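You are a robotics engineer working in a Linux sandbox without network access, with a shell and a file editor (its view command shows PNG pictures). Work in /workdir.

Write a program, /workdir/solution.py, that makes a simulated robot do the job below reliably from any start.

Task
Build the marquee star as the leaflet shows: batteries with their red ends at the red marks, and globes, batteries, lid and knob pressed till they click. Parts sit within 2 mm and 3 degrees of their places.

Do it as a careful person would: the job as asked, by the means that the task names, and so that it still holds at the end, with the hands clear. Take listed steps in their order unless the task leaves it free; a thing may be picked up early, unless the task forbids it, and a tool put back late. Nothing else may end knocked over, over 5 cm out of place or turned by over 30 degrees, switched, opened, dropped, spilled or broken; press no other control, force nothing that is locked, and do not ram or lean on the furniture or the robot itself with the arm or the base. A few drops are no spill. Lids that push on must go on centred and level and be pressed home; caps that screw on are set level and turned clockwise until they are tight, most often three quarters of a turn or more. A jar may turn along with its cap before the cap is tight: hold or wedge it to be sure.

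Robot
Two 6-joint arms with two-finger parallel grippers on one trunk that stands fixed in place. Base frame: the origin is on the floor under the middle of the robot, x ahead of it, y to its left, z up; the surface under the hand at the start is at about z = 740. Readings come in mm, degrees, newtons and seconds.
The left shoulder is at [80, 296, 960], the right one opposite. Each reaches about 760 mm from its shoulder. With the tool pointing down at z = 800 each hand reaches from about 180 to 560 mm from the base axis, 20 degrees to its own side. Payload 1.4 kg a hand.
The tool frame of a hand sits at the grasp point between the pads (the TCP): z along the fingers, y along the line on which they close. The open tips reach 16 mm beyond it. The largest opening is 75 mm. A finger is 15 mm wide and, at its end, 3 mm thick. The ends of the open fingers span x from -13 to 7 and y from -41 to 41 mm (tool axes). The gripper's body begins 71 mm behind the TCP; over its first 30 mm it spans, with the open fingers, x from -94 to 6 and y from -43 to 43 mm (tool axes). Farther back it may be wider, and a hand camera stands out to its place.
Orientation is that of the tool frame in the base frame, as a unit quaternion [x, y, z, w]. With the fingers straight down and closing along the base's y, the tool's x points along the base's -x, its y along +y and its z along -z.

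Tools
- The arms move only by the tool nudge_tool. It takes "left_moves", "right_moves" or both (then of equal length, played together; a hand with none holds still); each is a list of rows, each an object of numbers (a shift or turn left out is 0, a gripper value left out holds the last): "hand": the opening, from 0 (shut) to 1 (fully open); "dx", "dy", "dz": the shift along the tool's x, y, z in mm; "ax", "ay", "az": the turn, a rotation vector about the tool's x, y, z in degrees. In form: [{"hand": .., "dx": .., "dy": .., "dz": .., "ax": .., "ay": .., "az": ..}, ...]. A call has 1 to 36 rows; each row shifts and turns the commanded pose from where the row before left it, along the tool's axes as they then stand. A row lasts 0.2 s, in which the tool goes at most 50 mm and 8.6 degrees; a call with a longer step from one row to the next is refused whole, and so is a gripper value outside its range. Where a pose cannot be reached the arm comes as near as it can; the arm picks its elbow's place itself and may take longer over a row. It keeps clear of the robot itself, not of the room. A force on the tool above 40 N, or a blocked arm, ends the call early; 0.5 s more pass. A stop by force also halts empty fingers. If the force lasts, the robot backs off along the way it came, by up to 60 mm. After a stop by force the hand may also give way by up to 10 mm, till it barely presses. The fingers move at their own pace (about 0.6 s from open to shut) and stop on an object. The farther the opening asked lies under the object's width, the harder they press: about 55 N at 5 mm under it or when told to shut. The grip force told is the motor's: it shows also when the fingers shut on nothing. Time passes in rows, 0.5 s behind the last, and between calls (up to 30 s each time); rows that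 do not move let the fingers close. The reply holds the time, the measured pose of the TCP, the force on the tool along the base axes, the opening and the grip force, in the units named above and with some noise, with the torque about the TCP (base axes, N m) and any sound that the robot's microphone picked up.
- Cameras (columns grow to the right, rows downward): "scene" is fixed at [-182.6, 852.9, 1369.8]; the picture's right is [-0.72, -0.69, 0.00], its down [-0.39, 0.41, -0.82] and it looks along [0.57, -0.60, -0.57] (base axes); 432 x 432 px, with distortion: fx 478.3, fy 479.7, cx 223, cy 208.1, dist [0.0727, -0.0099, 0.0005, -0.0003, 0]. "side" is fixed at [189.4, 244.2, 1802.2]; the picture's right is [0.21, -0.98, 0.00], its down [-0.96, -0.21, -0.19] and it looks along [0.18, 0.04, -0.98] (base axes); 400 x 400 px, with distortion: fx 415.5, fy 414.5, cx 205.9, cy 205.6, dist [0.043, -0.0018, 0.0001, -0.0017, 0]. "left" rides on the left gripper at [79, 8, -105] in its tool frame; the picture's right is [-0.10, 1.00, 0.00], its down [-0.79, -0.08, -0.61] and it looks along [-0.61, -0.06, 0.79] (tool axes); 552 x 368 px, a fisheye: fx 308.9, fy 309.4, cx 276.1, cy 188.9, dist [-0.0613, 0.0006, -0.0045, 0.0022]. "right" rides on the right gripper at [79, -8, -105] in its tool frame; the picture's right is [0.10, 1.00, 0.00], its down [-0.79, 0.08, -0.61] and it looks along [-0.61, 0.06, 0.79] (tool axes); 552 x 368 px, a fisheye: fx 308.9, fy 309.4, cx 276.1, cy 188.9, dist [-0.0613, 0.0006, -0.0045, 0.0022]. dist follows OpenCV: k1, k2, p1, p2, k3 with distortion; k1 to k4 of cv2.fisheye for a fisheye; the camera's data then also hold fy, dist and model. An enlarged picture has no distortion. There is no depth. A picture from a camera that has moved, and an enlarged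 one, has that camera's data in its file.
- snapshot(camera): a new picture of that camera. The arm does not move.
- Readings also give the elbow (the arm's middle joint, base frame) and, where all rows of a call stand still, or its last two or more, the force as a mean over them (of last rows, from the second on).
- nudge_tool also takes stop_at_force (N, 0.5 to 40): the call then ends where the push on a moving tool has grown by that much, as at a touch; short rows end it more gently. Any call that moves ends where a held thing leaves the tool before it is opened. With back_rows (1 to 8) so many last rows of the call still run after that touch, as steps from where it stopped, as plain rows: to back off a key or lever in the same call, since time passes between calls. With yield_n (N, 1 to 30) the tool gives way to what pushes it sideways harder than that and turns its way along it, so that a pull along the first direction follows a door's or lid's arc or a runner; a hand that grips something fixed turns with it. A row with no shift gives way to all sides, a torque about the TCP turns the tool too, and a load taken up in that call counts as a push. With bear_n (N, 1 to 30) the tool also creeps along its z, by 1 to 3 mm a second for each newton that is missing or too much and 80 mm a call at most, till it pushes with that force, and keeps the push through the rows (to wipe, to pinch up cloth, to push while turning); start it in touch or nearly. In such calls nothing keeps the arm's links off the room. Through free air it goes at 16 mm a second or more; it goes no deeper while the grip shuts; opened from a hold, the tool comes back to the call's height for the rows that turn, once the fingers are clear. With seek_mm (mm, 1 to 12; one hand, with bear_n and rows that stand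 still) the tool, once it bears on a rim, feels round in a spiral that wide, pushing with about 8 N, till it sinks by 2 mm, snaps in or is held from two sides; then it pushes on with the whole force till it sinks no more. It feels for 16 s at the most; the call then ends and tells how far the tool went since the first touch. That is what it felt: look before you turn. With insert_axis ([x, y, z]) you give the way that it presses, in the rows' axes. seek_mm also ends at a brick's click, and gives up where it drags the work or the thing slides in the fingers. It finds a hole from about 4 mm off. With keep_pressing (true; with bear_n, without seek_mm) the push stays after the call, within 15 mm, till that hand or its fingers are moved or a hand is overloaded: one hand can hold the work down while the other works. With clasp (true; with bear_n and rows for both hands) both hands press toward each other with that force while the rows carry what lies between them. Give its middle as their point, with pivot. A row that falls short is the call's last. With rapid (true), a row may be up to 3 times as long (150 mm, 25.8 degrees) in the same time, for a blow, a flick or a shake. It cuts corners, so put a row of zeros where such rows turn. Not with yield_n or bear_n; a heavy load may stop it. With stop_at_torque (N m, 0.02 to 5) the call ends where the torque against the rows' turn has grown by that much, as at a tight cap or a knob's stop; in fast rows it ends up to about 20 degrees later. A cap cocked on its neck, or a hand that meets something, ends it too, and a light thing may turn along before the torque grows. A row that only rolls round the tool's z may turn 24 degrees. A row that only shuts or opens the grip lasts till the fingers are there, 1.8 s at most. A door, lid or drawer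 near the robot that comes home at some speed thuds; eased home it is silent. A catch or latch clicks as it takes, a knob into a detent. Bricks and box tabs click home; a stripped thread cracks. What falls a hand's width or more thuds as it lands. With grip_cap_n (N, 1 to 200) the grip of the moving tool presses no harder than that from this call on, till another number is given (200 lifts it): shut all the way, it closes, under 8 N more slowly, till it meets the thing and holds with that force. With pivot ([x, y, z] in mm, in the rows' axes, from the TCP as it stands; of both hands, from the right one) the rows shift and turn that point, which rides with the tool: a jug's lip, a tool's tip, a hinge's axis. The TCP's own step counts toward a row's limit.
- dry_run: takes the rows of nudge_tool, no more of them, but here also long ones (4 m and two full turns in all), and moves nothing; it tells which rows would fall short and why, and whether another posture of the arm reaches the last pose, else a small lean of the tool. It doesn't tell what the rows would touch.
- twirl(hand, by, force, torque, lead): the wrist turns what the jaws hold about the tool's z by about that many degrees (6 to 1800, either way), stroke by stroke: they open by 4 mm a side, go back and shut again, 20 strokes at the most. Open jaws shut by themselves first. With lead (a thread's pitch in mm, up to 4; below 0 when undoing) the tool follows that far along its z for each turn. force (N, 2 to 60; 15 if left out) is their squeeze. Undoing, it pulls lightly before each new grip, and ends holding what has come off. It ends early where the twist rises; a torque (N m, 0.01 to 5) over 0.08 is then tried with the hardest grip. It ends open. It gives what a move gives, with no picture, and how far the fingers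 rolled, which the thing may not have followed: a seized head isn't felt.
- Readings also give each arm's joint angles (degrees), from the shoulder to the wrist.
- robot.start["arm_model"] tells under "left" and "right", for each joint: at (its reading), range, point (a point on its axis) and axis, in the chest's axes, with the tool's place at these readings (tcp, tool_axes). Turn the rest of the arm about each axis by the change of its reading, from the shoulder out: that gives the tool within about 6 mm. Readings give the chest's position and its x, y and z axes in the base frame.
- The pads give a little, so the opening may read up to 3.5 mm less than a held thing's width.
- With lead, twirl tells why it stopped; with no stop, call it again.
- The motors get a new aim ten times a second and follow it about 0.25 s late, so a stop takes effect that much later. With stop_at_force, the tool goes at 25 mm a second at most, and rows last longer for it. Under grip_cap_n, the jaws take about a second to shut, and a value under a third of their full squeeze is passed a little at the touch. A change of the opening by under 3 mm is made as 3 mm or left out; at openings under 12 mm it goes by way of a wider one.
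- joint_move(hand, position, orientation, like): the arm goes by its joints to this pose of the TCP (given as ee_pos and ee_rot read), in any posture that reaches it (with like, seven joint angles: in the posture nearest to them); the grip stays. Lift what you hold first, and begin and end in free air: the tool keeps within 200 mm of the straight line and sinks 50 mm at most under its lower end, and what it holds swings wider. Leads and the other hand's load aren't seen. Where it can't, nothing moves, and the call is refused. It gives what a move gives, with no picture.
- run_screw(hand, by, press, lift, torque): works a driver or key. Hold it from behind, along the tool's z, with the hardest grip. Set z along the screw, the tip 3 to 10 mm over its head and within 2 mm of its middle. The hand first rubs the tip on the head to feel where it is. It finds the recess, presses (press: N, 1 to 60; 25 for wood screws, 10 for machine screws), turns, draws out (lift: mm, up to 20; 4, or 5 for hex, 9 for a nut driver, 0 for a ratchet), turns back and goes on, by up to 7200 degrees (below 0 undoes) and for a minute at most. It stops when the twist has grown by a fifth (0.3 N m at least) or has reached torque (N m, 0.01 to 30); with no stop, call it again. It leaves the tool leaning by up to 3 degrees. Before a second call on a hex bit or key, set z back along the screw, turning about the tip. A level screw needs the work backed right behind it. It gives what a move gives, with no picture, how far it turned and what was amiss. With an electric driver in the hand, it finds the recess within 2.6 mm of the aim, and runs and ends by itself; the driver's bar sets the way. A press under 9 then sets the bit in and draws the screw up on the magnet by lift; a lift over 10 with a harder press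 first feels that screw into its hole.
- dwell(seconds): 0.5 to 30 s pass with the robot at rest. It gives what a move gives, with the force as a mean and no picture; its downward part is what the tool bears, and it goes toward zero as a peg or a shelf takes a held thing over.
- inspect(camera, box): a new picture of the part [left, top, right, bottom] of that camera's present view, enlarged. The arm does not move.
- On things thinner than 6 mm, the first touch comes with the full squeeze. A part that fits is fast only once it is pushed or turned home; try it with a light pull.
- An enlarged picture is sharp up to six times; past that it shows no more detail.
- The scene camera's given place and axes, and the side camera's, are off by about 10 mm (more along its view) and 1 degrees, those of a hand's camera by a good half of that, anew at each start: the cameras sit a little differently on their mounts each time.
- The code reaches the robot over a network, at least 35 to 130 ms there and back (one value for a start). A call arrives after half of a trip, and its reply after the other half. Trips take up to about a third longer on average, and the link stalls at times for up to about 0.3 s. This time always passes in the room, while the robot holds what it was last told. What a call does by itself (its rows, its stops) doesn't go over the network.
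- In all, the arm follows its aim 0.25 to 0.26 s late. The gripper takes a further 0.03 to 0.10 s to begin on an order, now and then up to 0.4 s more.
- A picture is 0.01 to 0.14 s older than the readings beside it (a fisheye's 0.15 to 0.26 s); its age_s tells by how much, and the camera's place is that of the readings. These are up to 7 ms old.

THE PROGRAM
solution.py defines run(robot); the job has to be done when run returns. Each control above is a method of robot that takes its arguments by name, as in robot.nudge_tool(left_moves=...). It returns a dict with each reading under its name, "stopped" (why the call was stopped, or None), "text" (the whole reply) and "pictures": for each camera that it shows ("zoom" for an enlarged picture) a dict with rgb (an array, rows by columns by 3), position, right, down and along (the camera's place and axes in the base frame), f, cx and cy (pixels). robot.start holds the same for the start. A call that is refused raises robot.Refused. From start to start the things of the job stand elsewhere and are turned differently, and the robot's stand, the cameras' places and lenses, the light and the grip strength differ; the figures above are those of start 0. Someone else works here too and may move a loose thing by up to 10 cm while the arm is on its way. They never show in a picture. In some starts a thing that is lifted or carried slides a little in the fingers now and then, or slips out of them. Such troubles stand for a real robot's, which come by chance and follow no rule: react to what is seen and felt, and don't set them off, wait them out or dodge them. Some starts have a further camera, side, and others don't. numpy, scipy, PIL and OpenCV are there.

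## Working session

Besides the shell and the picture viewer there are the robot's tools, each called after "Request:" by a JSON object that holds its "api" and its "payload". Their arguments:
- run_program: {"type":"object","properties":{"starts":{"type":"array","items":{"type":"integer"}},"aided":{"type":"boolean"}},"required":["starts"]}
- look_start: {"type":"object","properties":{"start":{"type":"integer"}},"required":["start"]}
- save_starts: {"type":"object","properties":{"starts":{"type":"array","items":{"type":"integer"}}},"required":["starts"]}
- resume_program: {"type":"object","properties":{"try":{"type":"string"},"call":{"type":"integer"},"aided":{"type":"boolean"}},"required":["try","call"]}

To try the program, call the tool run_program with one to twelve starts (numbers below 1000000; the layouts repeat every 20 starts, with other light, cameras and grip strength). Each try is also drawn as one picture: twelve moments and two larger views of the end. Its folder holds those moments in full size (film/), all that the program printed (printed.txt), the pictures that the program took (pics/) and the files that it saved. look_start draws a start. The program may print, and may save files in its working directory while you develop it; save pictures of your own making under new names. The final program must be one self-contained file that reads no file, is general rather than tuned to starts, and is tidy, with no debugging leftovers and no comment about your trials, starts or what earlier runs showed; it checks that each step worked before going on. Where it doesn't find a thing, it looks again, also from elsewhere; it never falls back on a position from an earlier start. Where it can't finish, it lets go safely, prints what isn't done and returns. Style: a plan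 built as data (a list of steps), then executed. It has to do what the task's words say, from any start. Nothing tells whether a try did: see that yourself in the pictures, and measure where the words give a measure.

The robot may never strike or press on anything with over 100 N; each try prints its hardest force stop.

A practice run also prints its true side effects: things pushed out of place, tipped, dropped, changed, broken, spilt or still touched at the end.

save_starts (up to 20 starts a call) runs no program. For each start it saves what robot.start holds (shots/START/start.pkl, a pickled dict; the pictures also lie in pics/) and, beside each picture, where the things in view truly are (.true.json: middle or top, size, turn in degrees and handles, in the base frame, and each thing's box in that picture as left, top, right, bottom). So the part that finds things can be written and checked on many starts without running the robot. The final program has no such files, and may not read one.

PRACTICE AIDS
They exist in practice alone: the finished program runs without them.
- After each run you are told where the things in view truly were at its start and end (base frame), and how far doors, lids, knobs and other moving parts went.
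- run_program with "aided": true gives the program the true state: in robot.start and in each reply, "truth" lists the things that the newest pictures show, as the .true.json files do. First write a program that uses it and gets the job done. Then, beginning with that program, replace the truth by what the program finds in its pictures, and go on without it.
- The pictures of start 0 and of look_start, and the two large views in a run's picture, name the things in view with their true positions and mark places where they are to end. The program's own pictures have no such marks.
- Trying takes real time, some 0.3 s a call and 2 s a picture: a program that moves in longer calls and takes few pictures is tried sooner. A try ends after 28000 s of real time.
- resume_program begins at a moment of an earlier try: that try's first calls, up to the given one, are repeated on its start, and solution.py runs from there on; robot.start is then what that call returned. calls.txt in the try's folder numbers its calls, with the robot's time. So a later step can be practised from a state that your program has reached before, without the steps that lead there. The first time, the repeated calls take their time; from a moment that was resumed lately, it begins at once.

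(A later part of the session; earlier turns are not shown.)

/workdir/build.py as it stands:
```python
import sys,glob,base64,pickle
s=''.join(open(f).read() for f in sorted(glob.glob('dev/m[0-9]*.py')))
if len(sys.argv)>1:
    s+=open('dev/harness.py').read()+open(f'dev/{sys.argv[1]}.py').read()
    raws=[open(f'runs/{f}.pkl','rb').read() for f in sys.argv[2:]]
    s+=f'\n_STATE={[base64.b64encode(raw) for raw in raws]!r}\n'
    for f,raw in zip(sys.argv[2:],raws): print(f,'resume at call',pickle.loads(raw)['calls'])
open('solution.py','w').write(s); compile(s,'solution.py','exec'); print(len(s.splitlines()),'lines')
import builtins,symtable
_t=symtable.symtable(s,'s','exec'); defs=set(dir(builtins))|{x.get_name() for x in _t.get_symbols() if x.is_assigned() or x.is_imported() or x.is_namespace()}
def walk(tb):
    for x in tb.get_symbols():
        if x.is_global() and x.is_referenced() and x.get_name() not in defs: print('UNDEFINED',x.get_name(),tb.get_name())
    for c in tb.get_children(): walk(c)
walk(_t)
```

Request:
{"api": "run_program", "payload": {"starts": [200,201,202,203,204,205,206,207,208,209,210,211]}}

```text
start 200: the program ran to its end; ended at 996 s after 421 calls; force stops 0; side effects: none; picture: runs/034_start200/film.png
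truly, at the start (base frame, mm): star backboard middle [445.0, 291.0, 751.0], turned -96.0 degrees; glitter liner middle [444.0, 578.0, 775.0], turned -83.0 degrees; star rim middle [444.0, 578.0, 759.0], turned -83.0 degrees; white globe middle [502.0, 122.0, 758.0], turned 145.0 degrees; pink globe middle [514.0, 41.0, 758.0], turned -167.0 degrees; white globe middle [557.0, -65.0, 758.0], turned -52.0 degrees; white globe middle [472.0, 51.0, 761.0], turned -89.0 degrees; pink globe middle [454.0, -2.0, 758.0], turned 62.0 degrees; battery middle [333.0, 72.0, 760.0], turned -89.0 degrees; battery middle [377.0, 73.0, 760.0], turned -89.0 degrees; battery middle [421.0, 74.0, 760.0], turned -89.0 degrees; battery lid middle [356.0, -42.0, 755.0], turned -89.0 degrees; dimmer knob middle [408.0, -34.0, 754.0], turned -69.0 degrees; folded teal t-shirt middle [630.0, -354.0, 771.0], turned -89.0 degrees; folded teal t-shirt middle [640.0, -350.0, 750.0], turned -91.0 degrees; globe tray middle [433.0, 15.0, 749.0], turned -89.0 degrees
truly, at the end (base frame, mm): star backboard middle [446.0, 290.0, 751.0], turned -96.0 degrees; glitter liner middle [480.0, 286.0, 760.0], turned -96.0 degrees; star rim middle [464.0, 295.0, 758.0], turned 48.0 degrees; white globe middle [431.0, 324.0, 769.0], turned -24.0 degrees; pink globe middle [493.0, 337.0, 769.0], turned 105.0 degrees; white globe middle [425.0, 261.0, 769.0], turned 146.0 degrees; white globe middle [525.0, 282.0, 769.0], turned -81.0 degrees; pink globe middle [483.0, 235.0, 769.0], turned -17.0 degrees; battery middle [365.0, 313.0, 754.0], turned -96.0 degrees; battery middle [347.0, 315.0, 754.0], turned -96.0 degrees; battery middle [329.0, 316.0, 754.0], turned -96.0 degrees; battery lid middle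 [347.0, 315.0, 765.0], turned 84.0 degrees; dimmer knob middle [341.0, 255.0, 759.0], turned -115.0 degrees; star tray middle [439.0, 577.0, 753.0], turned -83.0 degrees
done: glitter liner over the sockets
done: rim round the liner
done: white globe at the top
done: pink globe on the left
done: pink globe on the right
done: white globe at the lower left
done: white globe at the lower right
done: middle battery
done: upper battery
done: lower battery
done: battery lid
done: dimmer knob

start 201: the program ran to its end; ended at 991 s after 420 calls; force stops 0; side effects: none; picture: runs/034_start201/film.png
truly, at the start (base frame, mm): star backboard middle [324.0, 160.0, 751.0], turned -97.0 degrees; glitter liner middle [326.0, 454.0, 778.0], turned -90.0 degrees; star rim middle [309.0, 460.0, 759.0], turned 54.0 degrees; white globe middle [469.0, -4.0, 752.0], turned -16.0 degrees; pink globe middle [423.0, -192.0, 761.0], turned -98.0 degrees; white globe middle [426.0, -255.0, 758.0], turned 151.0 degrees; white globe middle [411.0, -135.0, 758.0], turned -60.0 degrees; pink globe middle [363.0, -219.0, 761.0], turned -98.0 degrees; battery middle [239.0, -106.0, 760.0], turned -98.0 degrees; battery middle [282.0, -112.0, 760.0], turned -98.0 degrees; battery middle [326.0, -118.0, 760.0], turned -98.0 degrees; battery lid middle [244.0, -188.0, 755.0], turned -111.0 degrees; dimmer knob middle [261.0, -261.0, 754.0], turned 8.0 degrees; globe tray middle [328.0, -179.0, 749.0], turned -98.0 degrees; marquee leaflet middle [644.0, 127.0, 873.0], turned -87.0 degrees; folded teal t-shirt middle [530.0, -505.0, 771.0], turned -89.0 degrees
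truly, at the end (base frame, mm): star backboard middle [342.0, 160.0, 751.0], turned -98.0 degrees; glitter liner middle [359.0, 152.0, 760.0], turned 118.0 degrees; star rim middle [358.0, 151.0, 758.0], turned 118.0 degrees; white globe middle [421.0, 149.0, 769.0], turned -39.0 degrees; pink globe middle [377.0, 103.0, 769.0], turned -90.0 degrees; white globe middle [320.0, 131.0, 769.0], turned 26.0 degrees; white globe middle [329.0, 194.0, 769.0], turned 101.0 degrees; pink globe middle [392.0, 205.0, 769.0], turned -63.0 degrees; battery middle [244.0, 188.0, 754.0], turned -98.0 degrees; battery middle [262.0, 186.0, 754.0], turned -98.0 degrees; battery middle [226.0, 191.0, 754.0], turned -98.0 degrees; battery lid middle [244.0, 188.0, 765.0], turned -99.0 degrees; dimmer knob middle [235.0, 129.0, 759.0], turned -10.0 degrees; star tray middle [334.0, 451.0, 753.0], turned -78.0 degrees; folded teal t-shirt middle [530.0, -505.0, 771.0], turned -89.0 degrees; folded teal t-shirt middle [540.0, -501.0, 750.0], turned -91.0 degrees
done: glitter liner over the sockets
done: rim round the liner
done: white globe at the top
done: pink globe on the left
done: pink globe on the right
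done: white globe at the lower left
done: white globe at the lower right
done: middle battery
done: upper battery
done: lower battery
done: battery lid
done: dimmer knob

start 202: the program ran to its end; ended at 1144 s after 450 calls; force stops 0; side effects: none; picture: runs/034_start202/film.png
truly, at the start (base frame, mm): star backboard middle [458.0, 93.0, 751.0], turned -94.0 degrees; glitter liner middle [430.0, 366.0, 775.0], turned -97.0 degrees; star rim middle [431.0, 366.0, 759.0], turned -97.0 degrees; white globe middle [502.0, -97.0, 758.0], turned 119.0 degrees; pink globe middle [509.0, -123.0, 758.0], turned -59.0 degrees; white globe middle [566.0, -335.0, 752.0], turned -103.0 degrees; white globe middle [485.0, -145.0, 761.0], turned -86.0 degrees; pink globe middle [489.0, -215.0, 761.0], turned -86.0 degrees; battery middle [345.0, -129.0, 760.0], turned -86.0 degrees; battery middle [389.0, -126.0, 760.0], turned -86.0 degrees; battery middle [433.0, -123.0, 760.0], turned -86.0 degrees; battery lid middle [359.0, -221.0, 755.0], turned -50.0 degrees; dimmer knob middle [427.0, -216.0, 754.0], turned 171.0 degrees; globe tray middle [447.0, -183.0, 749.0], turned -86.0 degrees; star tray middle [426.0, 366.0, 753.0], turned -97.0 degrees
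truly, at the end (base frame, mm): star backboard middle [458.0, 93.0, 751.0], turned -94.0 degrees; glitter liner middle [493.0, 90.0, 760.0], turned -94.0 degrees; star rim middle [475.0, 86.0, 758.0], turned 122.0 degrees; white globe middle [438.0, 62.0, 769.0], turned 61.0 degrees; pink globe middle [497.0, 39.0, 769.0], turned 84.0 degrees; white globe middle [442.0, 125.0, 769.0], turned 109.0 degrees; white globe middle [538.0, 87.0, 769.0], turned -107.0 degrees; pink globe middle [504.0, 141.0, 769.0], turned -3.0 degrees; battery middle [358.0, 113.0, 754.0], turned -94.0 degrees; battery middle [376.0, 112.0, 754.0], turned -93.0 degrees; battery middle [340.0, 114.0, 754.0], turned -93.0 degrees; battery lid middle [358.0, 113.0, 765.0], turned 86.0 degrees; dimmer knob middle [354.0, 53.0, 759.0], turned 57.0 degrees; star tray middle [426.0, 366.0, 753.0], turned -97.0 degrees; globe tray middle [447.0, -183.0, 749.0], turned -86.0 degrees
done: glitter liner over the sockets
done: rim round the liner
done: white globe at the top
done: pink globe on the left
done: pink globe on the right
done: white globe at the lower left
done: white globe at the lower right
done: middle battery
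done: upper battery
done: lower battery
done: battery lid
done: dimmer knob

start 203: the program ran to its end; ended at 1440 s after 599 calls; force stops 0; side effects: none; picture: runs/034_start203/film.png
truly, at the start (base frame, mm): star backboard middle [468.0, 95.0, 751.0], turned -90.0 degrees; glitter liner middle [477.0, 374.0, 781.0], turned -77.0 degrees; star rim middle [489.0, 380.0, 759.0], turned -124.0 degrees; white globe middle [608.0, -108.0, 758.0], turned 151.0 degrees; pink globe middle [589.0, -163.0, 758.0], turned 88.0 degrees; white globe middle [565.0, -358.0, 753.0], turned -13.0 degrees; white globe middle [553.0, -105.0, 758.0], turned 138.0 degrees; pink globe middle [528.0, -205.0, 758.0], turned -132.0 degrees; battery middle [396.0, -135.0, 760.0], turned -90.0 degrees; battery middle [440.0, -135.0, 760.0], turned -90.0 degrees; battery middle [484.0, -135.0, 760.0], turned -90.0 degrees; battery lid middle [404.0, -233.0, 755.0], turned 14.0 degrees; dimmer knob middle [472.0, -222.0, 754.0], turned 98.0 degrees; globe tray middle [495.0, -195.0, 749.0], turned -90.0 degrees; star tray middle [474.0, 374.0, 753.0], turned -82.0 degrees
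truly, at the end (base frame, mm): star backboard middle [467.0, 94.0, 751.0], turned -90.0 degrees; glitter liner middle [485.0, 100.0, 760.0], turned 55.0 degrees; star rim middle [496.0, 105.0, 758.0], turned -18.0 degrees; white globe middle [449.0, 126.0, 769.0], turned -177.0 degrees; pink globe middle [510.0, 43.0, 769.0], turned 96.0 degrees; white globe middle [449.0, 63.0, 769.0], turned -35.0 degrees; white globe middle [547.0, 95.0, 769.0], turned 15.0 degrees; pink globe middle [509.0, 146.0, 769.0], turned 31.0 degrees; battery middle [348.0, 108.0, 754.0], turned -90.0 degrees; battery middle [384.0, 108.0, 754.0], turned -89.0 degrees; battery middle [366.0, 108.0, 755.0], turned -90.0 degrees; battery lid middle [366.0, 108.0, 765.0], turned 90.0 degrees; dimmer knob middle [366.0, 48.0, 759.0], turned 77.0 degrees; star tray middle [474.0, 374.0, 753.0], turned -82.0 degrees
done: glitter liner over the sockets
done: rim round the liner
done: white globe at the top
done: pink globe on the left
done: pink globe on the right
done: white globe at the lower left
white globe at the lower right: no white globe is in sight
done: white globe at the lower right
done: middle battery
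done: upper battery
done: lower battery
done: battery lid
dimmer knob: the knob is not where it was
done: dimmer knob

start 204: the program ran to its end; ended at 968 s after 404 calls; force stops 0; side effects: none; picture: runs/034_start204/film.png
truly, at the start (base frame, mm): star backboard middle [446.0, 240.0, 751.0], turned -90.0 degrees; glitter liner middle [436.0, 532.0, 775.0], turned -101.0 degrees; star rim middle [436.0, 532.0, 759.0], turned -101.0 degrees; white globe middle [492.0, 0.0, 758.0], turned -103.0 degrees; pink globe middle [547.0, -9.0, 758.0], turned -163.0 degrees; white globe middle [535.0, -163.0, 758.0], turned 102.0 degrees; white globe middle [471.0, -38.0, 761.0], turned -88.0 degrees; pink globe middle [473.0, -108.0, 761.0], turned -88.0 degrees; battery middle [331.0, -17.0, 760.0], turned -88.0 degrees; battery middle [375.0, -15.0, 760.0], turned -88.0 degrees; battery middle [419.0, -14.0, 760.0], turned -88.0 degrees; battery lid middle [355.0, -131.0, 755.0], turned -88.0 degrees; dimmer knob middle [450.0, -151.0, 754.0], turned -88.0 degrees; globe tray middle [432.0, -74.0, 749.0], turned -88.0 degrees; folded teal t-shirt middle [630.0, -405.0, 771.0], turned -89.0 degrees; folded teal t-shirt middle [640.0, -401.0, 750.0], turned -91.0 degrees
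truly, at the end (base frame, mm): star backboard middle [446.0, 240.0, 751.0], turned -90.0 degrees; glitter liner middle [464.0, 236.0, 760.0], turned 126.0 degrees; star rim middle [475.0, 231.0, 758.0], turned -162.0 degrees; white globe middle [428.0, 272.0, 769.0], turned -18.0 degrees; pink globe middle [489.0, 189.0, 769.0], turned 131.0 degrees; white globe middle [428.0, 209.0, 769.0], turned -171.0 degrees; white globe middle [526.0, 241.0, 769.0], turned -142.0 degrees; pink globe middle [489.0, 292.0, 769.0], turned -58.0 degrees; battery middle [363.0, 254.0, 754.0], turned -91.0 degrees; battery middle [345.0, 254.0, 754.0], turned -90.0 degrees; battery middle [327.0, 254.0, 754.0], turned -91.0 degrees; battery lid middle [345.0, 254.0, 765.0], turned -90.0 degrees; dimmer knob middle [345.0, 194.0, 759.0], turned -18.0 degrees; star tray middle [431.0, 533.0, 753.0], turned -101.0 degrees
done: glitter liner over the sockets
done: rim round the liner
done: white globe at the top
done: pink globe on the left
done: pink globe on the right
white globe at the lower left: the white globe is not where it was
done: white globe at the lower right
done: white globe at the lower left
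done: middle battery
done: upper battery
done: lower battery
done: battery lid
done: dimmer knob

start 205: the program ran to its end; ended at 1218 s after 478 calls; force stops 0; side effects: none; picture: runs/034_start205/film.png
truly, at the start (base frame, mm): star backboard middle [353.0, 127.0, 751.0], turned -89.0 degrees; glitter liner middle [380.0, 448.0, 775.0], turned -87.0 degrees; star rim middle [381.0, 448.0, 759.0], turned -87.0 degrees; white globe middle [482.0, -61.0, 759.0], turned -147.0 degrees; pink globe middle [561.0, -174.0, 752.0], turned 2.0 degrees; white globe middle [512.0, -393.0, 752.0], turned 83.0 degrees; white globe middle [404.0, -137.0, 758.0], turned -161.0 degrees; pink globe middle [446.0, -203.0, 758.0], turned 99.0 degrees; battery middle [296.0, -85.0, 760.0], turned -90.0 degrees; battery middle [340.0, -85.0, 760.0], turned -90.0 degrees; battery middle [384.0, -85.0, 760.0], turned -90.0 degrees; battery lid middle [317.0, -200.0, 755.0], turned -90.0 degrees; dimmer knob middle [381.0, -243.0, 754.0], turned -116.0 degrees; globe tray middle [395.0, -145.0, 749.0], turned -90.0 degrees
truly, at the end (base frame, mm): star backboard middle [352.0, 127.0, 751.0], turned -89.0 degrees; glitter liner middle [380.0, 118.0, 760.0], turned -160.0 degrees; star rim middle [380.0, 137.0, 758.0], turned -16.0 degrees; white globe middle [333.0, 158.0, 769.0], turned -17.0 degrees; pink globe middle [396.0, 76.0, 769.0], turned 84.0 degrees; white globe middle [335.0, 95.0, 769.0], turned 76.0 degrees; white globe middle [432.0, 129.0, 769.0], turned 30.0 degrees; pink globe middle [393.0, 179.0, 769.0], turned 152.0 degrees; battery middle [250.0, 138.0, 754.0], turned -89.0 degrees; battery middle [268.0, 139.0,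 754.0], turned -89.0 degrees; battery middle [232.0, 138.0, 754.0], turned -88.0 degrees; battery lid middle [251.0, 138.0, 765.0], turned -89.0 degrees; dimmer knob middle [252.0, 78.0, 759.0], turned -172.0 degrees; star tray middle [376.0, 447.0, 753.0], turned -87.0 degrees; folded teal t-shirt middle [582.0, -509.0, 771.0], turned -88.0 degrees
done: glitter liner over the sockets
done: rim round the liner
done: white globe at the top
done: pink globe on the left
done: pink globe on the right
done: white globe at the lower left
white globe at the lower right: something is in the way of the hand
done: white globe at the lower right
done: middle battery
done: upper battery
done: lower battery
done: battery lid
done: dimmer knob

start 206: the program ran to its end; ended at 1194 s after 447 calls; force stops 0; side effects: none; picture: runs/034_start206/film.png
truly, at the start (base frame, mm): star backboard middle [511.0, 83.0, 751.0], turned -85.0 degrees; glitter liner middle [450.0, 387.0, 781.0], turned -72.0 degrees; star rim middle [437.0, 365.0, 759.0], turned 71.0 degrees; white globe middle [561.0, -114.0, 761.0], turned -79.0 degrees; pink globe middle [545.0, -189.0, 758.0], turned 29.0 degrees; white globe middle [616.0, -233.0, 759.0], turned -134.0 degrees; white globe middle [514.0, -135.0, 758.0], turned 57.0 degrees; pink globe middle [495.0, -291.0, 758.0], turned 141.0 degrees; battery middle [373.0, -160.0, 760.0], turned -79.0 degrees; battery middle [416.0, -152.0, 760.0], turned -79.0 degrees; battery middle [459.0, -143.0, 760.0], turned -79.0 degrees; battery lid middle [406.0, -263.0, 755.0], turned 87.0 degrees; dimmer knob middle [465.0, -239.0, 754.0], turned -115.0 degrees; globe tray middle [481.0, -200.0, 749.0], turned -79.0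 degrees; star tray middle [461.0, 377.0, 753.0], turned -91.0 degrees
truly, at the end (base frame, mm): star backboard middle [513.0, 85.0, 751.0], turned -85.0 degrees; glitter liner middle [547.0, 88.0, 760.0], turned -85.0 degrees; star rim middle [530.0, 81.0, 758.0], turned 131.0 degrees; white globe middle [498.0, 52.0, 769.0], turned -79.0 degrees; pink globe middle [560.0, 38.0, 769.0], turned -148.0 degrees; white globe middle [592.0, 93.0, 769.0], turned 70.0 degrees; white globe middle [492.0, 115.0, 769.0], turned -144.0 degrees; pink globe middle [550.0, 141.0, 769.0], turned 79.0 degrees; battery middle [410.0, 90.0, 754.0], turned -83.0 degrees; battery middle [428.0, 91.0, 755.0], turned -83.0 degrees; battery middle [392.0, 88.0, 754.0], turned -84.0 degrees; battery lid middle [410.0, 90.0, 765.0], turned 96.0 degrees; dimmer knob middle [416.0, 30.0, 759.0], turned -171.0 degrees; star tray middle [461.0, 377.0, 753.0], turned -91.0 degrees
done: glitter liner over the sockets
done: rim round the liner
white globe at the top: the white globe is not where it was
done: pink globe on the left
done: white globe at the top
done: pink globe on the right
done: white globe at the lower left
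done: white globe at the lower right
done: middle battery
done: upper battery
done: lower battery
done: battery lid
done: dimmer knob

start 207: the program ran to its end; ended at 927 s after 396 calls; force stops 0; side effects: none; picture: runs/034_start207/film.png
truly, at the start (base frame, mm): star backboard middle [454.0, 292.0, 751.0], turned -80.0 degrees; glitter liner middle [438.0, 594.0, 781.0], turned -83.0 degrees; star rim middle [395.0, 580.0, 759.0], turned 169.0 degrees; white globe middle [529.0, 69.0, 758.0], turned -58.0 degrees; pink globe middle [576.0, 26.0, 758.0], turned -7.0 degrees; white globe middle [572.0, -76.0, 758.0], turned 15.0 degrees; white globe middle [488.0, 124.0, 758.0], turned -34.0 degrees; pink globe middle [469.0, -16.0, 758.0], turned -34.0 degrees; battery middle [360.0, 75.0, 760.0], turned -91.0 degrees; battery middle [404.0, 75.0, 760.0], turned -91.0 degrees; battery middle [448.0, 74.0, 760.0], turned -91.0 degrees; battery lid middle [379.0, -40.0, 755.0], turned -91.0 degrees; dimmer knob middle [433.0, -78.0, 754.0], turned -45.0 degrees; globe tray middle [458.0, 13.0, 749.0], turned -91.0 degrees; star tray middle [416.0, 596.0, 753.0], turned -91.0 degrees
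truly, at the end (base frame, mm): star backboard middle [453.0, 292.0, 751.0], turned -81.0 degrees; glitter liner middle [470.0, 301.0, 760.0], turned 63.0 degrees; star rim middle [483.0, 287.0, 758.0], turned -153.0 degrees; white globe middle [532.0, 305.0, 769.0], turned -151.0 degrees; pink globe middle [504.0, 249.0, 769.0], turned 147.0 degrees; white globe middle [441.0, 258.0, 769.0], turned -159.0 degrees; white globe middle [431.0, 321.0, 769.0], turned -164.0 degrees; pink globe middle [487.0, 350.0, 769.0], turned -22.0 degrees; battery middle [351.0, 290.0, 754.0], turned -80.0 degrees; battery middle [369.0, 292.0, 754.0], turned -81.0 degrees; battery middle [333.0, 287.0, 754.0], turned -81.0 degrees; battery lid middle [351.0, 290.0, 765.0], turned -81.0 degrees; dimmer knob middle [361.0, 230.0, 759.0], turned -33.0 degrees; star tray middle [416.0, 596.0, 753.0], turned -91.0 degrees
done: glitter liner over the sockets
done: rim round the liner
done: white globe at the top
done: pink globe on the left
done: pink globe on the right
done: white globe at the lower left
done: white globe at the lower right
done: middle battery
done: upper battery
done: lower battery
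done: battery lid
done: dimmer knob

start 208: the program ran to its end; ended at 1038 s after 444 calls; force stops 0; side effects: none; picture: runs/034_start208/film.png
truly, at the start (base frame, mm): star backboard middle [498.0, 290.0, 751.0], turned -90.0 degrees; glitter liner middle [462.0, 555.0, 775.0], turned -91.0 degrees; star rim middle [463.0, 555.0, 759.0], turned -91.0 degrees; white globe middle [607.0, 36.0, 758.0], turned 83.0 degrees; pink globe middle [579.0, -3.0, 761.0], turned -95.0 degrees; white globe middle [543.0, -76.0, 758.0], turned -154.0 degrees; white globe middle [531.0, 21.0, 758.0], turned 154.0 degrees; pink globe middle [488.0, -24.0, 758.0], turned -104.0 degrees; battery middle [391.0, 74.0, 760.0], turned -95.0 degrees; battery middle [435.0, 70.0, 760.0], turned -95.0 degrees; battery middle [479.0, 66.0, 760.0], turned -95.0 degrees; battery lid middle [402.0, -42.0, 755.0], turned -95.0 degrees; dimmer knob middle [470.0, -68.0, 754.0], turned -95.0 degrees; globe tray middle [484.0, 6.0, 749.0], turned -95.0 degrees; star tray middle [457.0, 555.0, 753.0], turned -91.0 degrees; folded teal t-shirt middle [680.0, -355.0, 771.0], turned -89.0 degrees
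truly, at the end (base frame, mm): star backboard middle [497.0, 290.0, 751.0], turned -90.0 degrees; glitter liner middle [515.0, 295.0, 760.0], turned 54.0 degrees; star rim middle [533.0, 290.0, 758.0], turned -90.0 degrees; white globe middle [479.0, 258.0, 769.0], turned 42.0 degrees; pink globe middle [540.0, 342.0, 769.0], turned -84.0 degrees; white globe middle [577.0, 290.0, 769.0], turned 73.0 degrees; white globe middle [479.0, 322.0, 769.0], turned -158.0 degrees; pink globe middle [540.0, 239.0, 769.0], turned 152.0 degrees; battery middle [396.0, 304.0, 755.0], turned -89.0 degrees; battery middle [414.0, 304.0, 754.0], turned -90.0 degrees; battery middle [378.0, 304.0, 754.0], turned -90.0 degrees; battery lid middle [396.0, 304.0, 765.0], turned -90.0 degrees; dimmer knob middle [396.0, 244.0, 759.0], turned -153.0 degrees; star tray middle [457.0, 555.0, 753.0], turned -91.0 degrees
done: glitter liner over the sockets
done: rim round the liner
done: white globe at the top
done: pink globe on the left
done: pink globe on the right
done: white globe at the lower left
done: white globe at the lower right
done: middle battery
done: upper battery
done: lower battery
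battery lid: the lid is not where it was
done: battery lid
done: dimmer knob

start 209: the program ran to its end; ended at 996 s after 401 calls; force stops 0; side effects: none; picture: runs/034_start209/film.png
truly, at the start (base frame, mm): star backboard middle [367.0, 160.0, 751.0], turned -95.0 degrees; glitter liner middle [388.0, 444.0, 775.0], turned -81.0 degrees; star rim middle [388.0, 444.0, 759.0], turned -81.0 degrees; white globe middle [463.0, -26.0, 758.0], turned -92.0 degrees; pink globe middle [482.0, -98.0, 758.0], turned 84.0 degrees; white globe middle [464.0, -182.0, 758.0], turned -29.0 degrees; white globe middle [438.0, -99.0, 761.0], turned -89.0 degrees; pink globe middle [434.0, -225.0, 758.0], turned -7.0 degrees; battery middle [299.0, -75.0, 760.0], turned -89.0 degrees; battery middle [343.0, -75.0, 760.0], turned -89.0 degrees; battery middle [387.0, -74.0, 760.0], turned -89.0 degrees; battery lid middle [313.0, -166.0, 755.0], turned -54.0 degrees; dimmer knob middle [394.0, -131.0, 754.0], turned 86.0 degrees; star tray middle [383.0, 443.0, 753.0], turned -81.0 degrees; marquee leaflet middle [692.0, 136.0, 873.0], turned -90.0 degrees; folded teal t-shirt middle [580.0, -505.0, 771.0], turned -89.0 degrees
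truly, at the end (base frame, mm): star backboard middle [451.0, 148.0, 751.0], turned -94.0 degrees; glitter liner middle [485.0, 145.0, 760.0], turned -94.0 degrees; star rim middle [479.0, 136.0, 758.0], turned -166.0 degrees; white globe middle [430.0, 118.0, 769.0], turned 135.0 degrees; pink globe middle [489.0, 94.0, 769.0], turned -35.0 degrees; white globe middle [435.0, 181.0, 769.0], turned 109.0 degrees; white globe middle [530.0, 142.0, 769.0], turned -137.0 degrees; pink globe middle [497.0, 196.0, 769.0], turned 33.0 degrees; battery middle [351.0, 170.0, 755.0], turned -95.0 degrees; battery middle [369.0, 169.0, 754.0], turned -95.0 degrees; battery middle [333.0, 172.0, 754.0], turned -96.0 degrees; battery lid middle [351.0, 170.0, 765.0], turned -94.0 degrees; dimmer knob middle [346.0, 110.0, 759.0], turned 91.0 degrees; star tray middle [383.0, 443.0, 753.0], turned -81.0 degrees; folded teal t-shirt middle [580.0, -505.0, 771.0], turned -89.0 degrees; folded teal t-shirt middle [590.0, -501.0, 750.0], turned -91.0 degrees
done: glitter liner over the sockets
done: rim round the liner
done: white globe at the top
done: pink globe on the left
done: pink globe on the right
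done: white globe at the lower left
done: white globe at the lower right
done: middle battery
done: upper battery
done: lower battery
done: battery lid
done: dimmer knob

start 210: the program ran to its end; ended at 1212 s after 468 calls; force stops 0; side effects: none; picture: runs/034_start210/film.png
truly, at the start (base frame, mm): star backboard middle [421.0, 180.0, 751.0], turned -93.0 degrees; glitter liner middle [390.0, 449.0, 781.0], turned -80.0 degrees; star rim middle [368.0, 474.0, 759.0], turned 14.0 degrees; white globe middle [498.0, -8.0, 758.0], turned 79.0 degrees; pink globe middle [486.0, -108.0, 761.0], turned -94.0 degrees; white globe middle [459.0, -187.0, 758.0], turned -91.0 degrees; white globe middle [446.0, -36.0, 758.0], turned 141.0 degrees; pink globe middle [445.0, -110.0, 758.0], turned 89.0 degrees; battery middle [296.0, -36.0, 760.0], turned -94.0 degrees; battery middle [340.0, -38.0, 760.0], turned -94.0 degrees; battery middle [384.0, -41.0, 760.0], turned -94.0 degrees; battery lid middle [310.0, -152.0, 755.0], turned -94.0 degrees; dimmer knob middle [389.0, -126.0, 754.0], turned 87.0 degrees; globe tray middle [391.0, -102.0, 749.0], turned -94.0 degrees
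truly, at the end (base frame, mm): star backboard middle [352.0, 190.0, 751.0], turned -94.0 degrees; glitter liner middle [381.0, 179.0, 760.0], turned -165.0 degrees; star rim middle [369.0, 195.0, 758.0], turned 51.0 degrees; white globe middle [336.0, 223.0, 769.0], turned 55.0 degrees; pink globe middle [398.0, 239.0, 769.0], turned -71.0 degrees; white globe middle [432.0, 185.0, 769.0], turned 174.0 degrees; white globe middle [332.0, 160.0, 769.0], turned -28.0 degrees; pink globe middle [391.0, 136.0, 769.0], turned -44.0 degrees; battery middle [270.0, 209.0, 754.0], turned -93.0 degrees; battery middle [252.0, 210.0, 754.0], turned -93.0 degrees; battery middle [234.0, 211.0, 754.0], turned -94.0 degrees; battery lid middle [252.0, 210.0, 765.0], turned -94.0 degrees; dimmer knob middle [248.0, 150.0, 759.0], turned -28.0 degrees; star tray middle [385.0, 447.0, 753.0], turned -87.0 degrees; folded teal t-shirt middle [580.0, -455.0, 771.0], turned -89.0 degrees; folded teal t-shirt middle [590.0, -451.0, 750.0], turned -91.0 degrees
glitter liner over the sockets: the backboard is not where it was
done: glitter liner over the sockets
done: rim round the liner
done: white globe at the top
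done: pink globe on the left
done: pink globe on the right
white globe at the lower left: stopped in row 13 (right hand): the held thing left the tool; the commanded pose is now the measured one
done: white globe at the lower right
done: white globe at the lower left
done: middle battery
done: upper battery
done: lower battery
done: battery lid
done: dimmer knob

start 211: the program ran to its end; ended at 1249 s after 510 calls; force stops 0; side effects: none; picture: runs/034_start211/film.png
truly, at the start (base frame, mm): star backboard middle [420.0, 49.0, 751.0], turned -98.0 degrees; glitter liner middle [439.0, 369.0, 781.0], turned -103.0 degrees; star rim middle [410.0, 365.0, 759.0], turned 80.0 degrees; white globe middle [542.0, -136.0, 758.0], turned -139.0 degrees; pink globe middle [530.0, -226.0, 761.0], turned -90.0 degrees; white globe middle [595.0, -309.0, 752.0], turned -30.0 degrees; white globe middle [481.0, -160.0, 758.0], turned 139.0 degrees; pink globe middle [494.0, -286.0, 758.0], turned -133.0 degrees; battery middle [336.0, -165.0, 760.0], turned -90.0 degrees; battery middle [380.0, -165.0, 760.0], turned -90.0 degrees; battery middle [424.0, -165.0, 760.0], turned -90.0 degrees; battery lid middle [359.0, -294.0, 755.0], turned -102.0 degrees; dimmer knob middle [432.0, -322.0, 754.0], turned -109.0 degrees; globe tray middle [435.0, -225.0, 749.0], turned -90.0 degrees; star tray middle [435.0, 372.0, 753.0], turned -103.0 degrees
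truly, at the end (base frame, mm): star backboard middle [419.0, 49.0, 751.0], turned -98.0 degrees; glitter liner middle [447.0, 36.0, 760.0], turned -170.0 degrees; star rim middle [436.0, 41.0, 758.0], turned 118.0 degrees; white globe middle [498.0, 38.0, 769.0], turned -77.0 degrees; pink globe middle [454.0, -8.0, 769.0], turned -88.0 degrees; white globe middle [397.0, 20.0, 769.0], turned -64.0 degrees; white globe middle [406.0, 83.0, 769.0], turned -14.0 degrees; pink globe middle [469.0, 94.0, 769.0], turned -123.0 degrees; battery middle [303.0, 79.0, 754.0], turned -98.0 degrees; battery middle [339.0, 74.0, 754.0], turned -98.0 degrees; battery middle [321.0, 76.0, 754.0], turned -98.0 degrees; battery lid middle [321.0, 76.0, 765.0], turned -98.0 degrees; dimmer knob middle [313.0, 17.0, 759.0], turned -149.0 degrees; star tray middle [435.0, 372.0, 753.0], turned -103.0 degrees; globe tray middle [435.0, -225.0, 749.0], turned -90.0 degrees; folded teal t-shirt middle [630.0, -555.0, 771.0], turned -89.0 degrees
done: glitter liner over the sockets
done: rim round the liner
done: white globe at the top
done: pink globe on the left
pink globe on the right: no pink globe is in sight
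done: white globe at the lower left
pink globe on the right: no pink globe is in sight
done: white globe at the lower right
done: pink globe on the right
done: middle battery
done: upper battery
done: lower battery
done: battery lid
dimmer knob: the knob is not where it was
done: dimmer knob
```

```bash
cd /workdir && cp solution.py final_v1.py && ls runs/034_start211 && ls runs/034_start211/pics | head -5 && ls runs/034_start211/pics | wc -l && head -c 900 runs/034_start211/calls.txt && for d in runs/034*; do echo $d $(grep -c -i "snap\b" $d/calls.txt) $(grep -c -i "thud" $d/calls.txt); done; df -h /workdir | tail -1
```

```text
calls.txt
film
film.png
pics
printed.txt
solution.py
000_left.json
000_left.png
000_right.json
000_right.png
000_scene.json
374
1 0.1 s snapshot
2 0.9 s inspect
3 4.4 s nudge_tool
4 9.0 s nudge_tool
5 9.1 s inspect
6 16.2 s nudge_tool
7 16.3 s inspect
8 17.0 s inspect
9 24.5 s nudge_tool
10 24.6 s inspect
11 25.2 s inspect
12 32.3 s nudge_tool
13 32.4 s inspect
14 33.1 s inspect
15 37.5 s nudge_tool
16 37.6 s inspect
17 38.2 s inspect
18 43.7 s nudge_tool
19 43.8 s inspect
20 44.6 s inspect
21 49.6 s nudge_tool
22 55.9 s nudge_tool
23 56.0 s inspect
24 62.2 s nudge_tool
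25 62.3 s inspect
26 62.9 s inspect
27 67.1 s nudge_tool
28 67.2 s inspect
29 68.0 s inspect
30 75.5 s nudge_tool
31 75.6 s inspect
32 79.8 s nudge_tool
33 79.9 s inspect
34 86.8 s nudge_tool
35 86.9 s inspect
36 94.4 s nudge_tool
37 100.0 s nudge_tool
38 100.2 s snapshot
39 106.2 s nudge_tool
40 110.5 s nudge_tool
41 110.6 s snapshot
42 111.2 s inspect
43 116.1 s nudge_tool
44 120.0 s nudge_tool
45 120.1 s snapshot
46 120.5 s inspect
47 124.8 s nruns/034_start200 0 0
runs/034_start201 0 0
runs/034_start202 0 0
runs/034_start203 0 0
runs/034_start204 0 0
runs/034_start205 0 0
runs/034_start206 0 0
runs/034_start207 0 0
runs/034_start208 0 0
runs/034_start209 0 0
runs/034_start210 0 0
runs/034_start211 0 0
/dev/vda        252G  7.5G   74G  10% /
```

View /workdir/runs/034_start211/film.png

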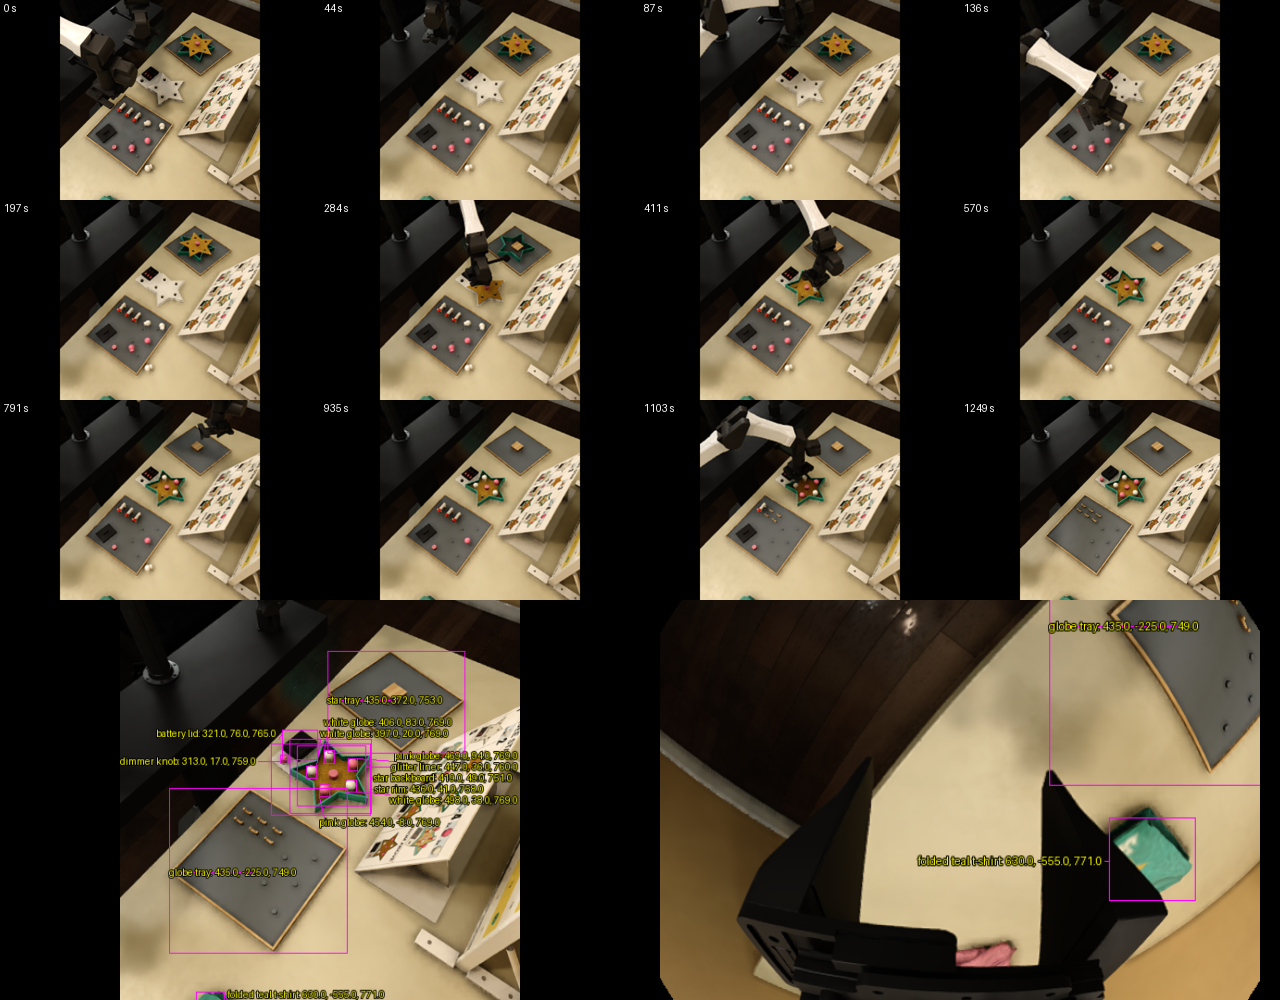

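```bash
cd /workdir && python3 build.py x1
```

```text
2091 lines
```

Request:
{"api": "run_program", "payload": {"starts": [211,203,205,210], "aided": true}}

```text
start 211: the program ran to its end; ended at 1112 s after 458 calls; force stops 0; side effects: none; picture: runs/035_start211/film.png
truly, at the start (base frame, mm): star backboard middle [420.0, 49.0, 751.0], turned -98.0 degrees; glitter liner middle [439.0, 369.0, 781.0], turned -103.0 degrees; star rim middle [410.0, 365.0, 759.0], turned 80.0 degrees; white globe middle [542.0, -136.0, 758.0], turned -139.0 degrees; pink globe middle [530.0, -226.0, 761.0], turned -90.0 degrees; white globe middle [595.0, -309.0, 752.0], turned -30.0 degrees; white globe middle [481.0, -160.0, 758.0], turned 139.0 degrees; pink globe middle [494.0, -286.0, 758.0], turned -133.0 degrees; battery middle [336.0, -165.0, 760.0], turned -90.0 degrees; battery middle [380.0, -165.0, 760.0], turned -90.0 degrees; battery middle [424.0, -165.0, 760.0], turned -90.0 degrees; battery lid middle [359.0, -294.0, 755.0], turned -102.0 degrees; dimmer knob middle [432.0, -322.0, 754.0], turned -109.0 degrees; globe tray middle [435.0, -225.0, 749.0], turned -90.0 degrees; star tray middle [435.0, 372.0, 753.0], turned -103.0 degrees
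truly, at the end (base frame, mm): star backboard middle [421.0, 50.0, 751.0], turned -97.0 degrees; glitter liner middle [448.0, 37.0, 760.0], turned -169.0 degrees; star rim middle [438.0, 41.0, 758.0], turned 119.0 degrees; white globe middle [500.0, 39.0, 769.0], turned -109.0 degrees; pink globe middle [470.0, 95.0, 769.0], turned -70.0 degrees; white globe middle [399.0, 20.0, 769.0], turned -66.0 degrees; white globe middle [407.0, 83.0, 769.0], turned 154.0 degrees; pink globe middle [457.0, -7.0, 769.0], turned 172.0 degrees; battery middle [304.0, 79.0, 754.0], turned -97.0 degrees; battery middle [322.0, 76.0, 754.0], turned -97.0 degrees; battery middle [340.0, 74.0, 754.0], turned -97.0 degrees; battery lid middle [322.0, 76.0, 765.0], turned -97.0 degrees; dimmer knob middle [315.0, 17.0, 759.0], turned -125.0 degrees; star tray middle [435.0, 372.0, 753.0], turned -103.0 degrees; globe tray middle [435.0, -225.0, 749.0], turned -90.0 degrees; folded teal t-shirt middle [630.0, -555.0, 771.0], turned -89.0 degrees
all steps done

start 203: the program ran to its end; ended at 1355 s after 534 calls; force stops 0; side effects: none; picture: runs/035_start203/film.png
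truly, at the start (base frame, mm): star backboard middle [468.0, 95.0, 751.0], turned -90.0 degrees; glitter liner middle [477.0, 374.0, 781.0], turned -77.0 degrees; star rim middle [489.0, 380.0, 759.0], turned -124.0 degrees; white globe middle [608.0, -108.0, 758.0], turned 151.0 degrees; pink globe middle [589.0, -163.0, 758.0], turned 88.0 degrees; white globe middle [565.0, -358.0, 753.0], turned -13.0 degrees; white globe middle [553.0, -105.0, 758.0], turned 138.0 degrees; pink globe middle [528.0, -205.0, 758.0], turned -132.0 degrees; battery middle [396.0, -135.0, 760.0], turned -90.0 degrees; battery middle [440.0, -135.0, 760.0], turned -90.0 degrees; battery middle [484.0, -135.0, 760.0], turned -90.0 degrees; battery lid middle [404.0, -233.0, 755.0], turned 14.0 degrees; dimmer knob middle [472.0, -222.0, 754.0], turned 98.0 degrees; globe tray middle [495.0, -195.0, 749.0], turned -90.0 degrees; star tray middle [474.0, 374.0, 753.0], turned -82.0 degrees
truly, at the end (base frame, mm): star backboard middle [468.0, 94.0, 751.0], turned -90.0 degrees; glitter liner middle [497.0, 86.0, 760.0], turned -162.0 degrees; star rim middle [498.0, 105.0, 758.0], turned -18.0 degrees; white globe middle [451.0, 62.0, 769.0], turned 47.0 degrees; pink globe middle [511.0, 43.0, 769.0], turned 131.0 degrees; white globe middle [548.0, 94.0, 769.0], turned -38.0 degrees; white globe middle [450.0, 126.0, 769.0], turned 126.0 degrees; pink globe middle [511.0, 146.0, 769.0], turned 24.0 degrees; battery middle [349.0, 108.0, 754.0], turned -89.0 degrees; battery middle [385.0, 108.0, 754.0], turned -90.0 degrees; battery middle [367.0, 108.0, 754.0], turned -90.0 degrees; battery lid middle [367.0, 108.0, 765.0], turned 89.0 degrees; dimmer knob middle [367.0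, 48.0, 759.0], turned 58.0 degrees; star tray middle [474.0, 374.0, 753.0], turned -82.0 degrees
all steps done

start 205: the program ran to its end; ended at 1227 s after 496 calls; force stops 0; side effects: none; picture: runs/035_start205/film.png
truly, at the start (base frame, mm): star backboard middle [353.0, 127.0, 751.0], turned -89.0 degrees; glitter liner middle [380.0, 448.0, 775.0], turned -87.0 degrees; star rim middle [381.0, 448.0, 759.0], turned -87.0 degrees; white globe middle [482.0, -61.0, 759.0], turned -147.0 degrees; pink globe middle [561.0, -174.0, 752.0], turned 2.0 degrees; white globe middle [512.0, -393.0, 752.0], turned 83.0 degrees; white globe middle [404.0, -137.0, 758.0], turned -161.0 degrees; pink globe middle [446.0, -203.0, 758.0], turned 99.0 degrees; battery middle [296.0, -85.0, 760.0], turned -90.0 degrees; battery middle [340.0, -85.0, 760.0], turned -90.0 degrees; battery middle [384.0, -85.0, 760.0], turned -90.0 degrees; battery lid middle [317.0, -200.0, 755.0], turned -90.0 degrees; dimmer knob middle [381.0, -243.0, 754.0], turned -116.0 degrees; globe tray middle [395.0, -145.0, 749.0], turned -90.0 degrees
truly, at the end (base frame, mm): star backboard middle [353.0, 127.0, 751.0], turned -89.0 degrees; glitter liner middle [381.0, 118.0, 760.0], turned -161.0 degrees; star rim middle [381.0, 137.0, 758.0], turned -17.0 degrees; white globe middle [334.0, 158.0, 769.0], turned 179.0 degrees; pink globe middle [396.0, 76.0, 769.0], turned 101.0 degrees; white globe middle [336.0, 95.0, 769.0], turned 111.0 degrees; white globe middle [433.0, 129.0, 769.0], turned 29.0 degrees; pink globe middle [394.0, 179.0, 769.0], turned 21.0 degrees; battery middle [251.0, 139.0, 754.0], turned -88.0 degrees; battery middle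 [269.0, 139.0, 754.0], turned -89.0 degrees; battery middle [233.0, 138.0, 754.0], turned -88.0 degrees; battery lid middle [251.0, 139.0, 765.0], turned -89.0 degrees; dimmer knob middle [253.0, 79.0, 759.0], turned -96.0 degrees; star tray middle [376.0, 447.0, 753.0], turned -87.0 degrees; folded teal t-shirt middle [583.0, -508.0, 771.0], turned -89.0 degrees
all steps done

start 210: the program ran to its end; ended at 1101 s after 439 calls; force stops 0; side effects: none; picture: runs/035_start210/film.png
truly, at the start (base frame, mm): star backboard middle [421.0, 180.0, 751.0], turned -93.0 degrees; glitter liner middle [390.0, 449.0, 781.0], turned -80.0 degrees; star rim middle [368.0, 474.0, 759.0], turned 14.0 degrees; white globe middle [498.0, -8.0, 758.0], turned 79.0 degrees; pink globe middle [486.0, -108.0, 761.0], turned -94.0 degrees; white globe middle [459.0, -187.0, 758.0], turned -91.0 degrees; white globe middle [446.0, -36.0, 758.0], turned 141.0 degrees; pink globe middle [445.0, -110.0, 758.0], turned 89.0 degrees; battery middle [296.0, -36.0, 760.0], turned -94.0 degrees; battery middle [340.0, -38.0, 760.0], turned -94.0 degrees; battery middle [384.0, -41.0, 760.0], turned -94.0 degrees; battery lid middle [310.0, -152.0, 755.0], turned -94.0 degrees; dimmer knob middle [389.0, -126.0, 754.0], turned 87.0 degrees; globe tray middle [391.0, -102.0, 749.0], turned -94.0 degrees
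truly, at the end (base frame, mm): star backboard middle [421.0, 179.0, 751.0], turned -92.0 degrees; glitter liner middle [439.0, 173.0, 760.0], turned 124.0 degrees; star rim middle [451.0, 188.0, 758.0], turned -20.0 degrees; white globe middle [402.0, 148.0, 769.0], turned -43.0 degrees; pink globe middle [465.0, 229.0, 769.0], turned -78.0 degrees; white globe middle [404.0, 212.0, 769.0], turned -171.0 degrees; white globe middle [501.0, 177.0, 769.0], turned 117.0 degrees; pink globe middle [462.0, 127.0, 769.0], turned -43.0 degrees; battery middle [321.0, 197.0, 754.0], turned -92.0 degrees; battery middle [338.0, 196.0, 754.0], turned -92.0 degrees; battery middle [302.0, 197.0, 754.0], turned -92.0 degrees; battery lid middle [321.0, 197.0, 765.0], turned -92.0 degrees; dimmer knob middle [319.0, 137.0, 759.0], turned 44.0 degrees; star tray middle [385.0, 447.0, 753.0], turned -87.0 degrees; folded teal t-shirt middle [580.0, -455.0, 771.0], turned -89.0 degrees; folded teal t-shirt middle [590.0, -451.0, 750.0], turned -91.0 degrees
all steps done
```

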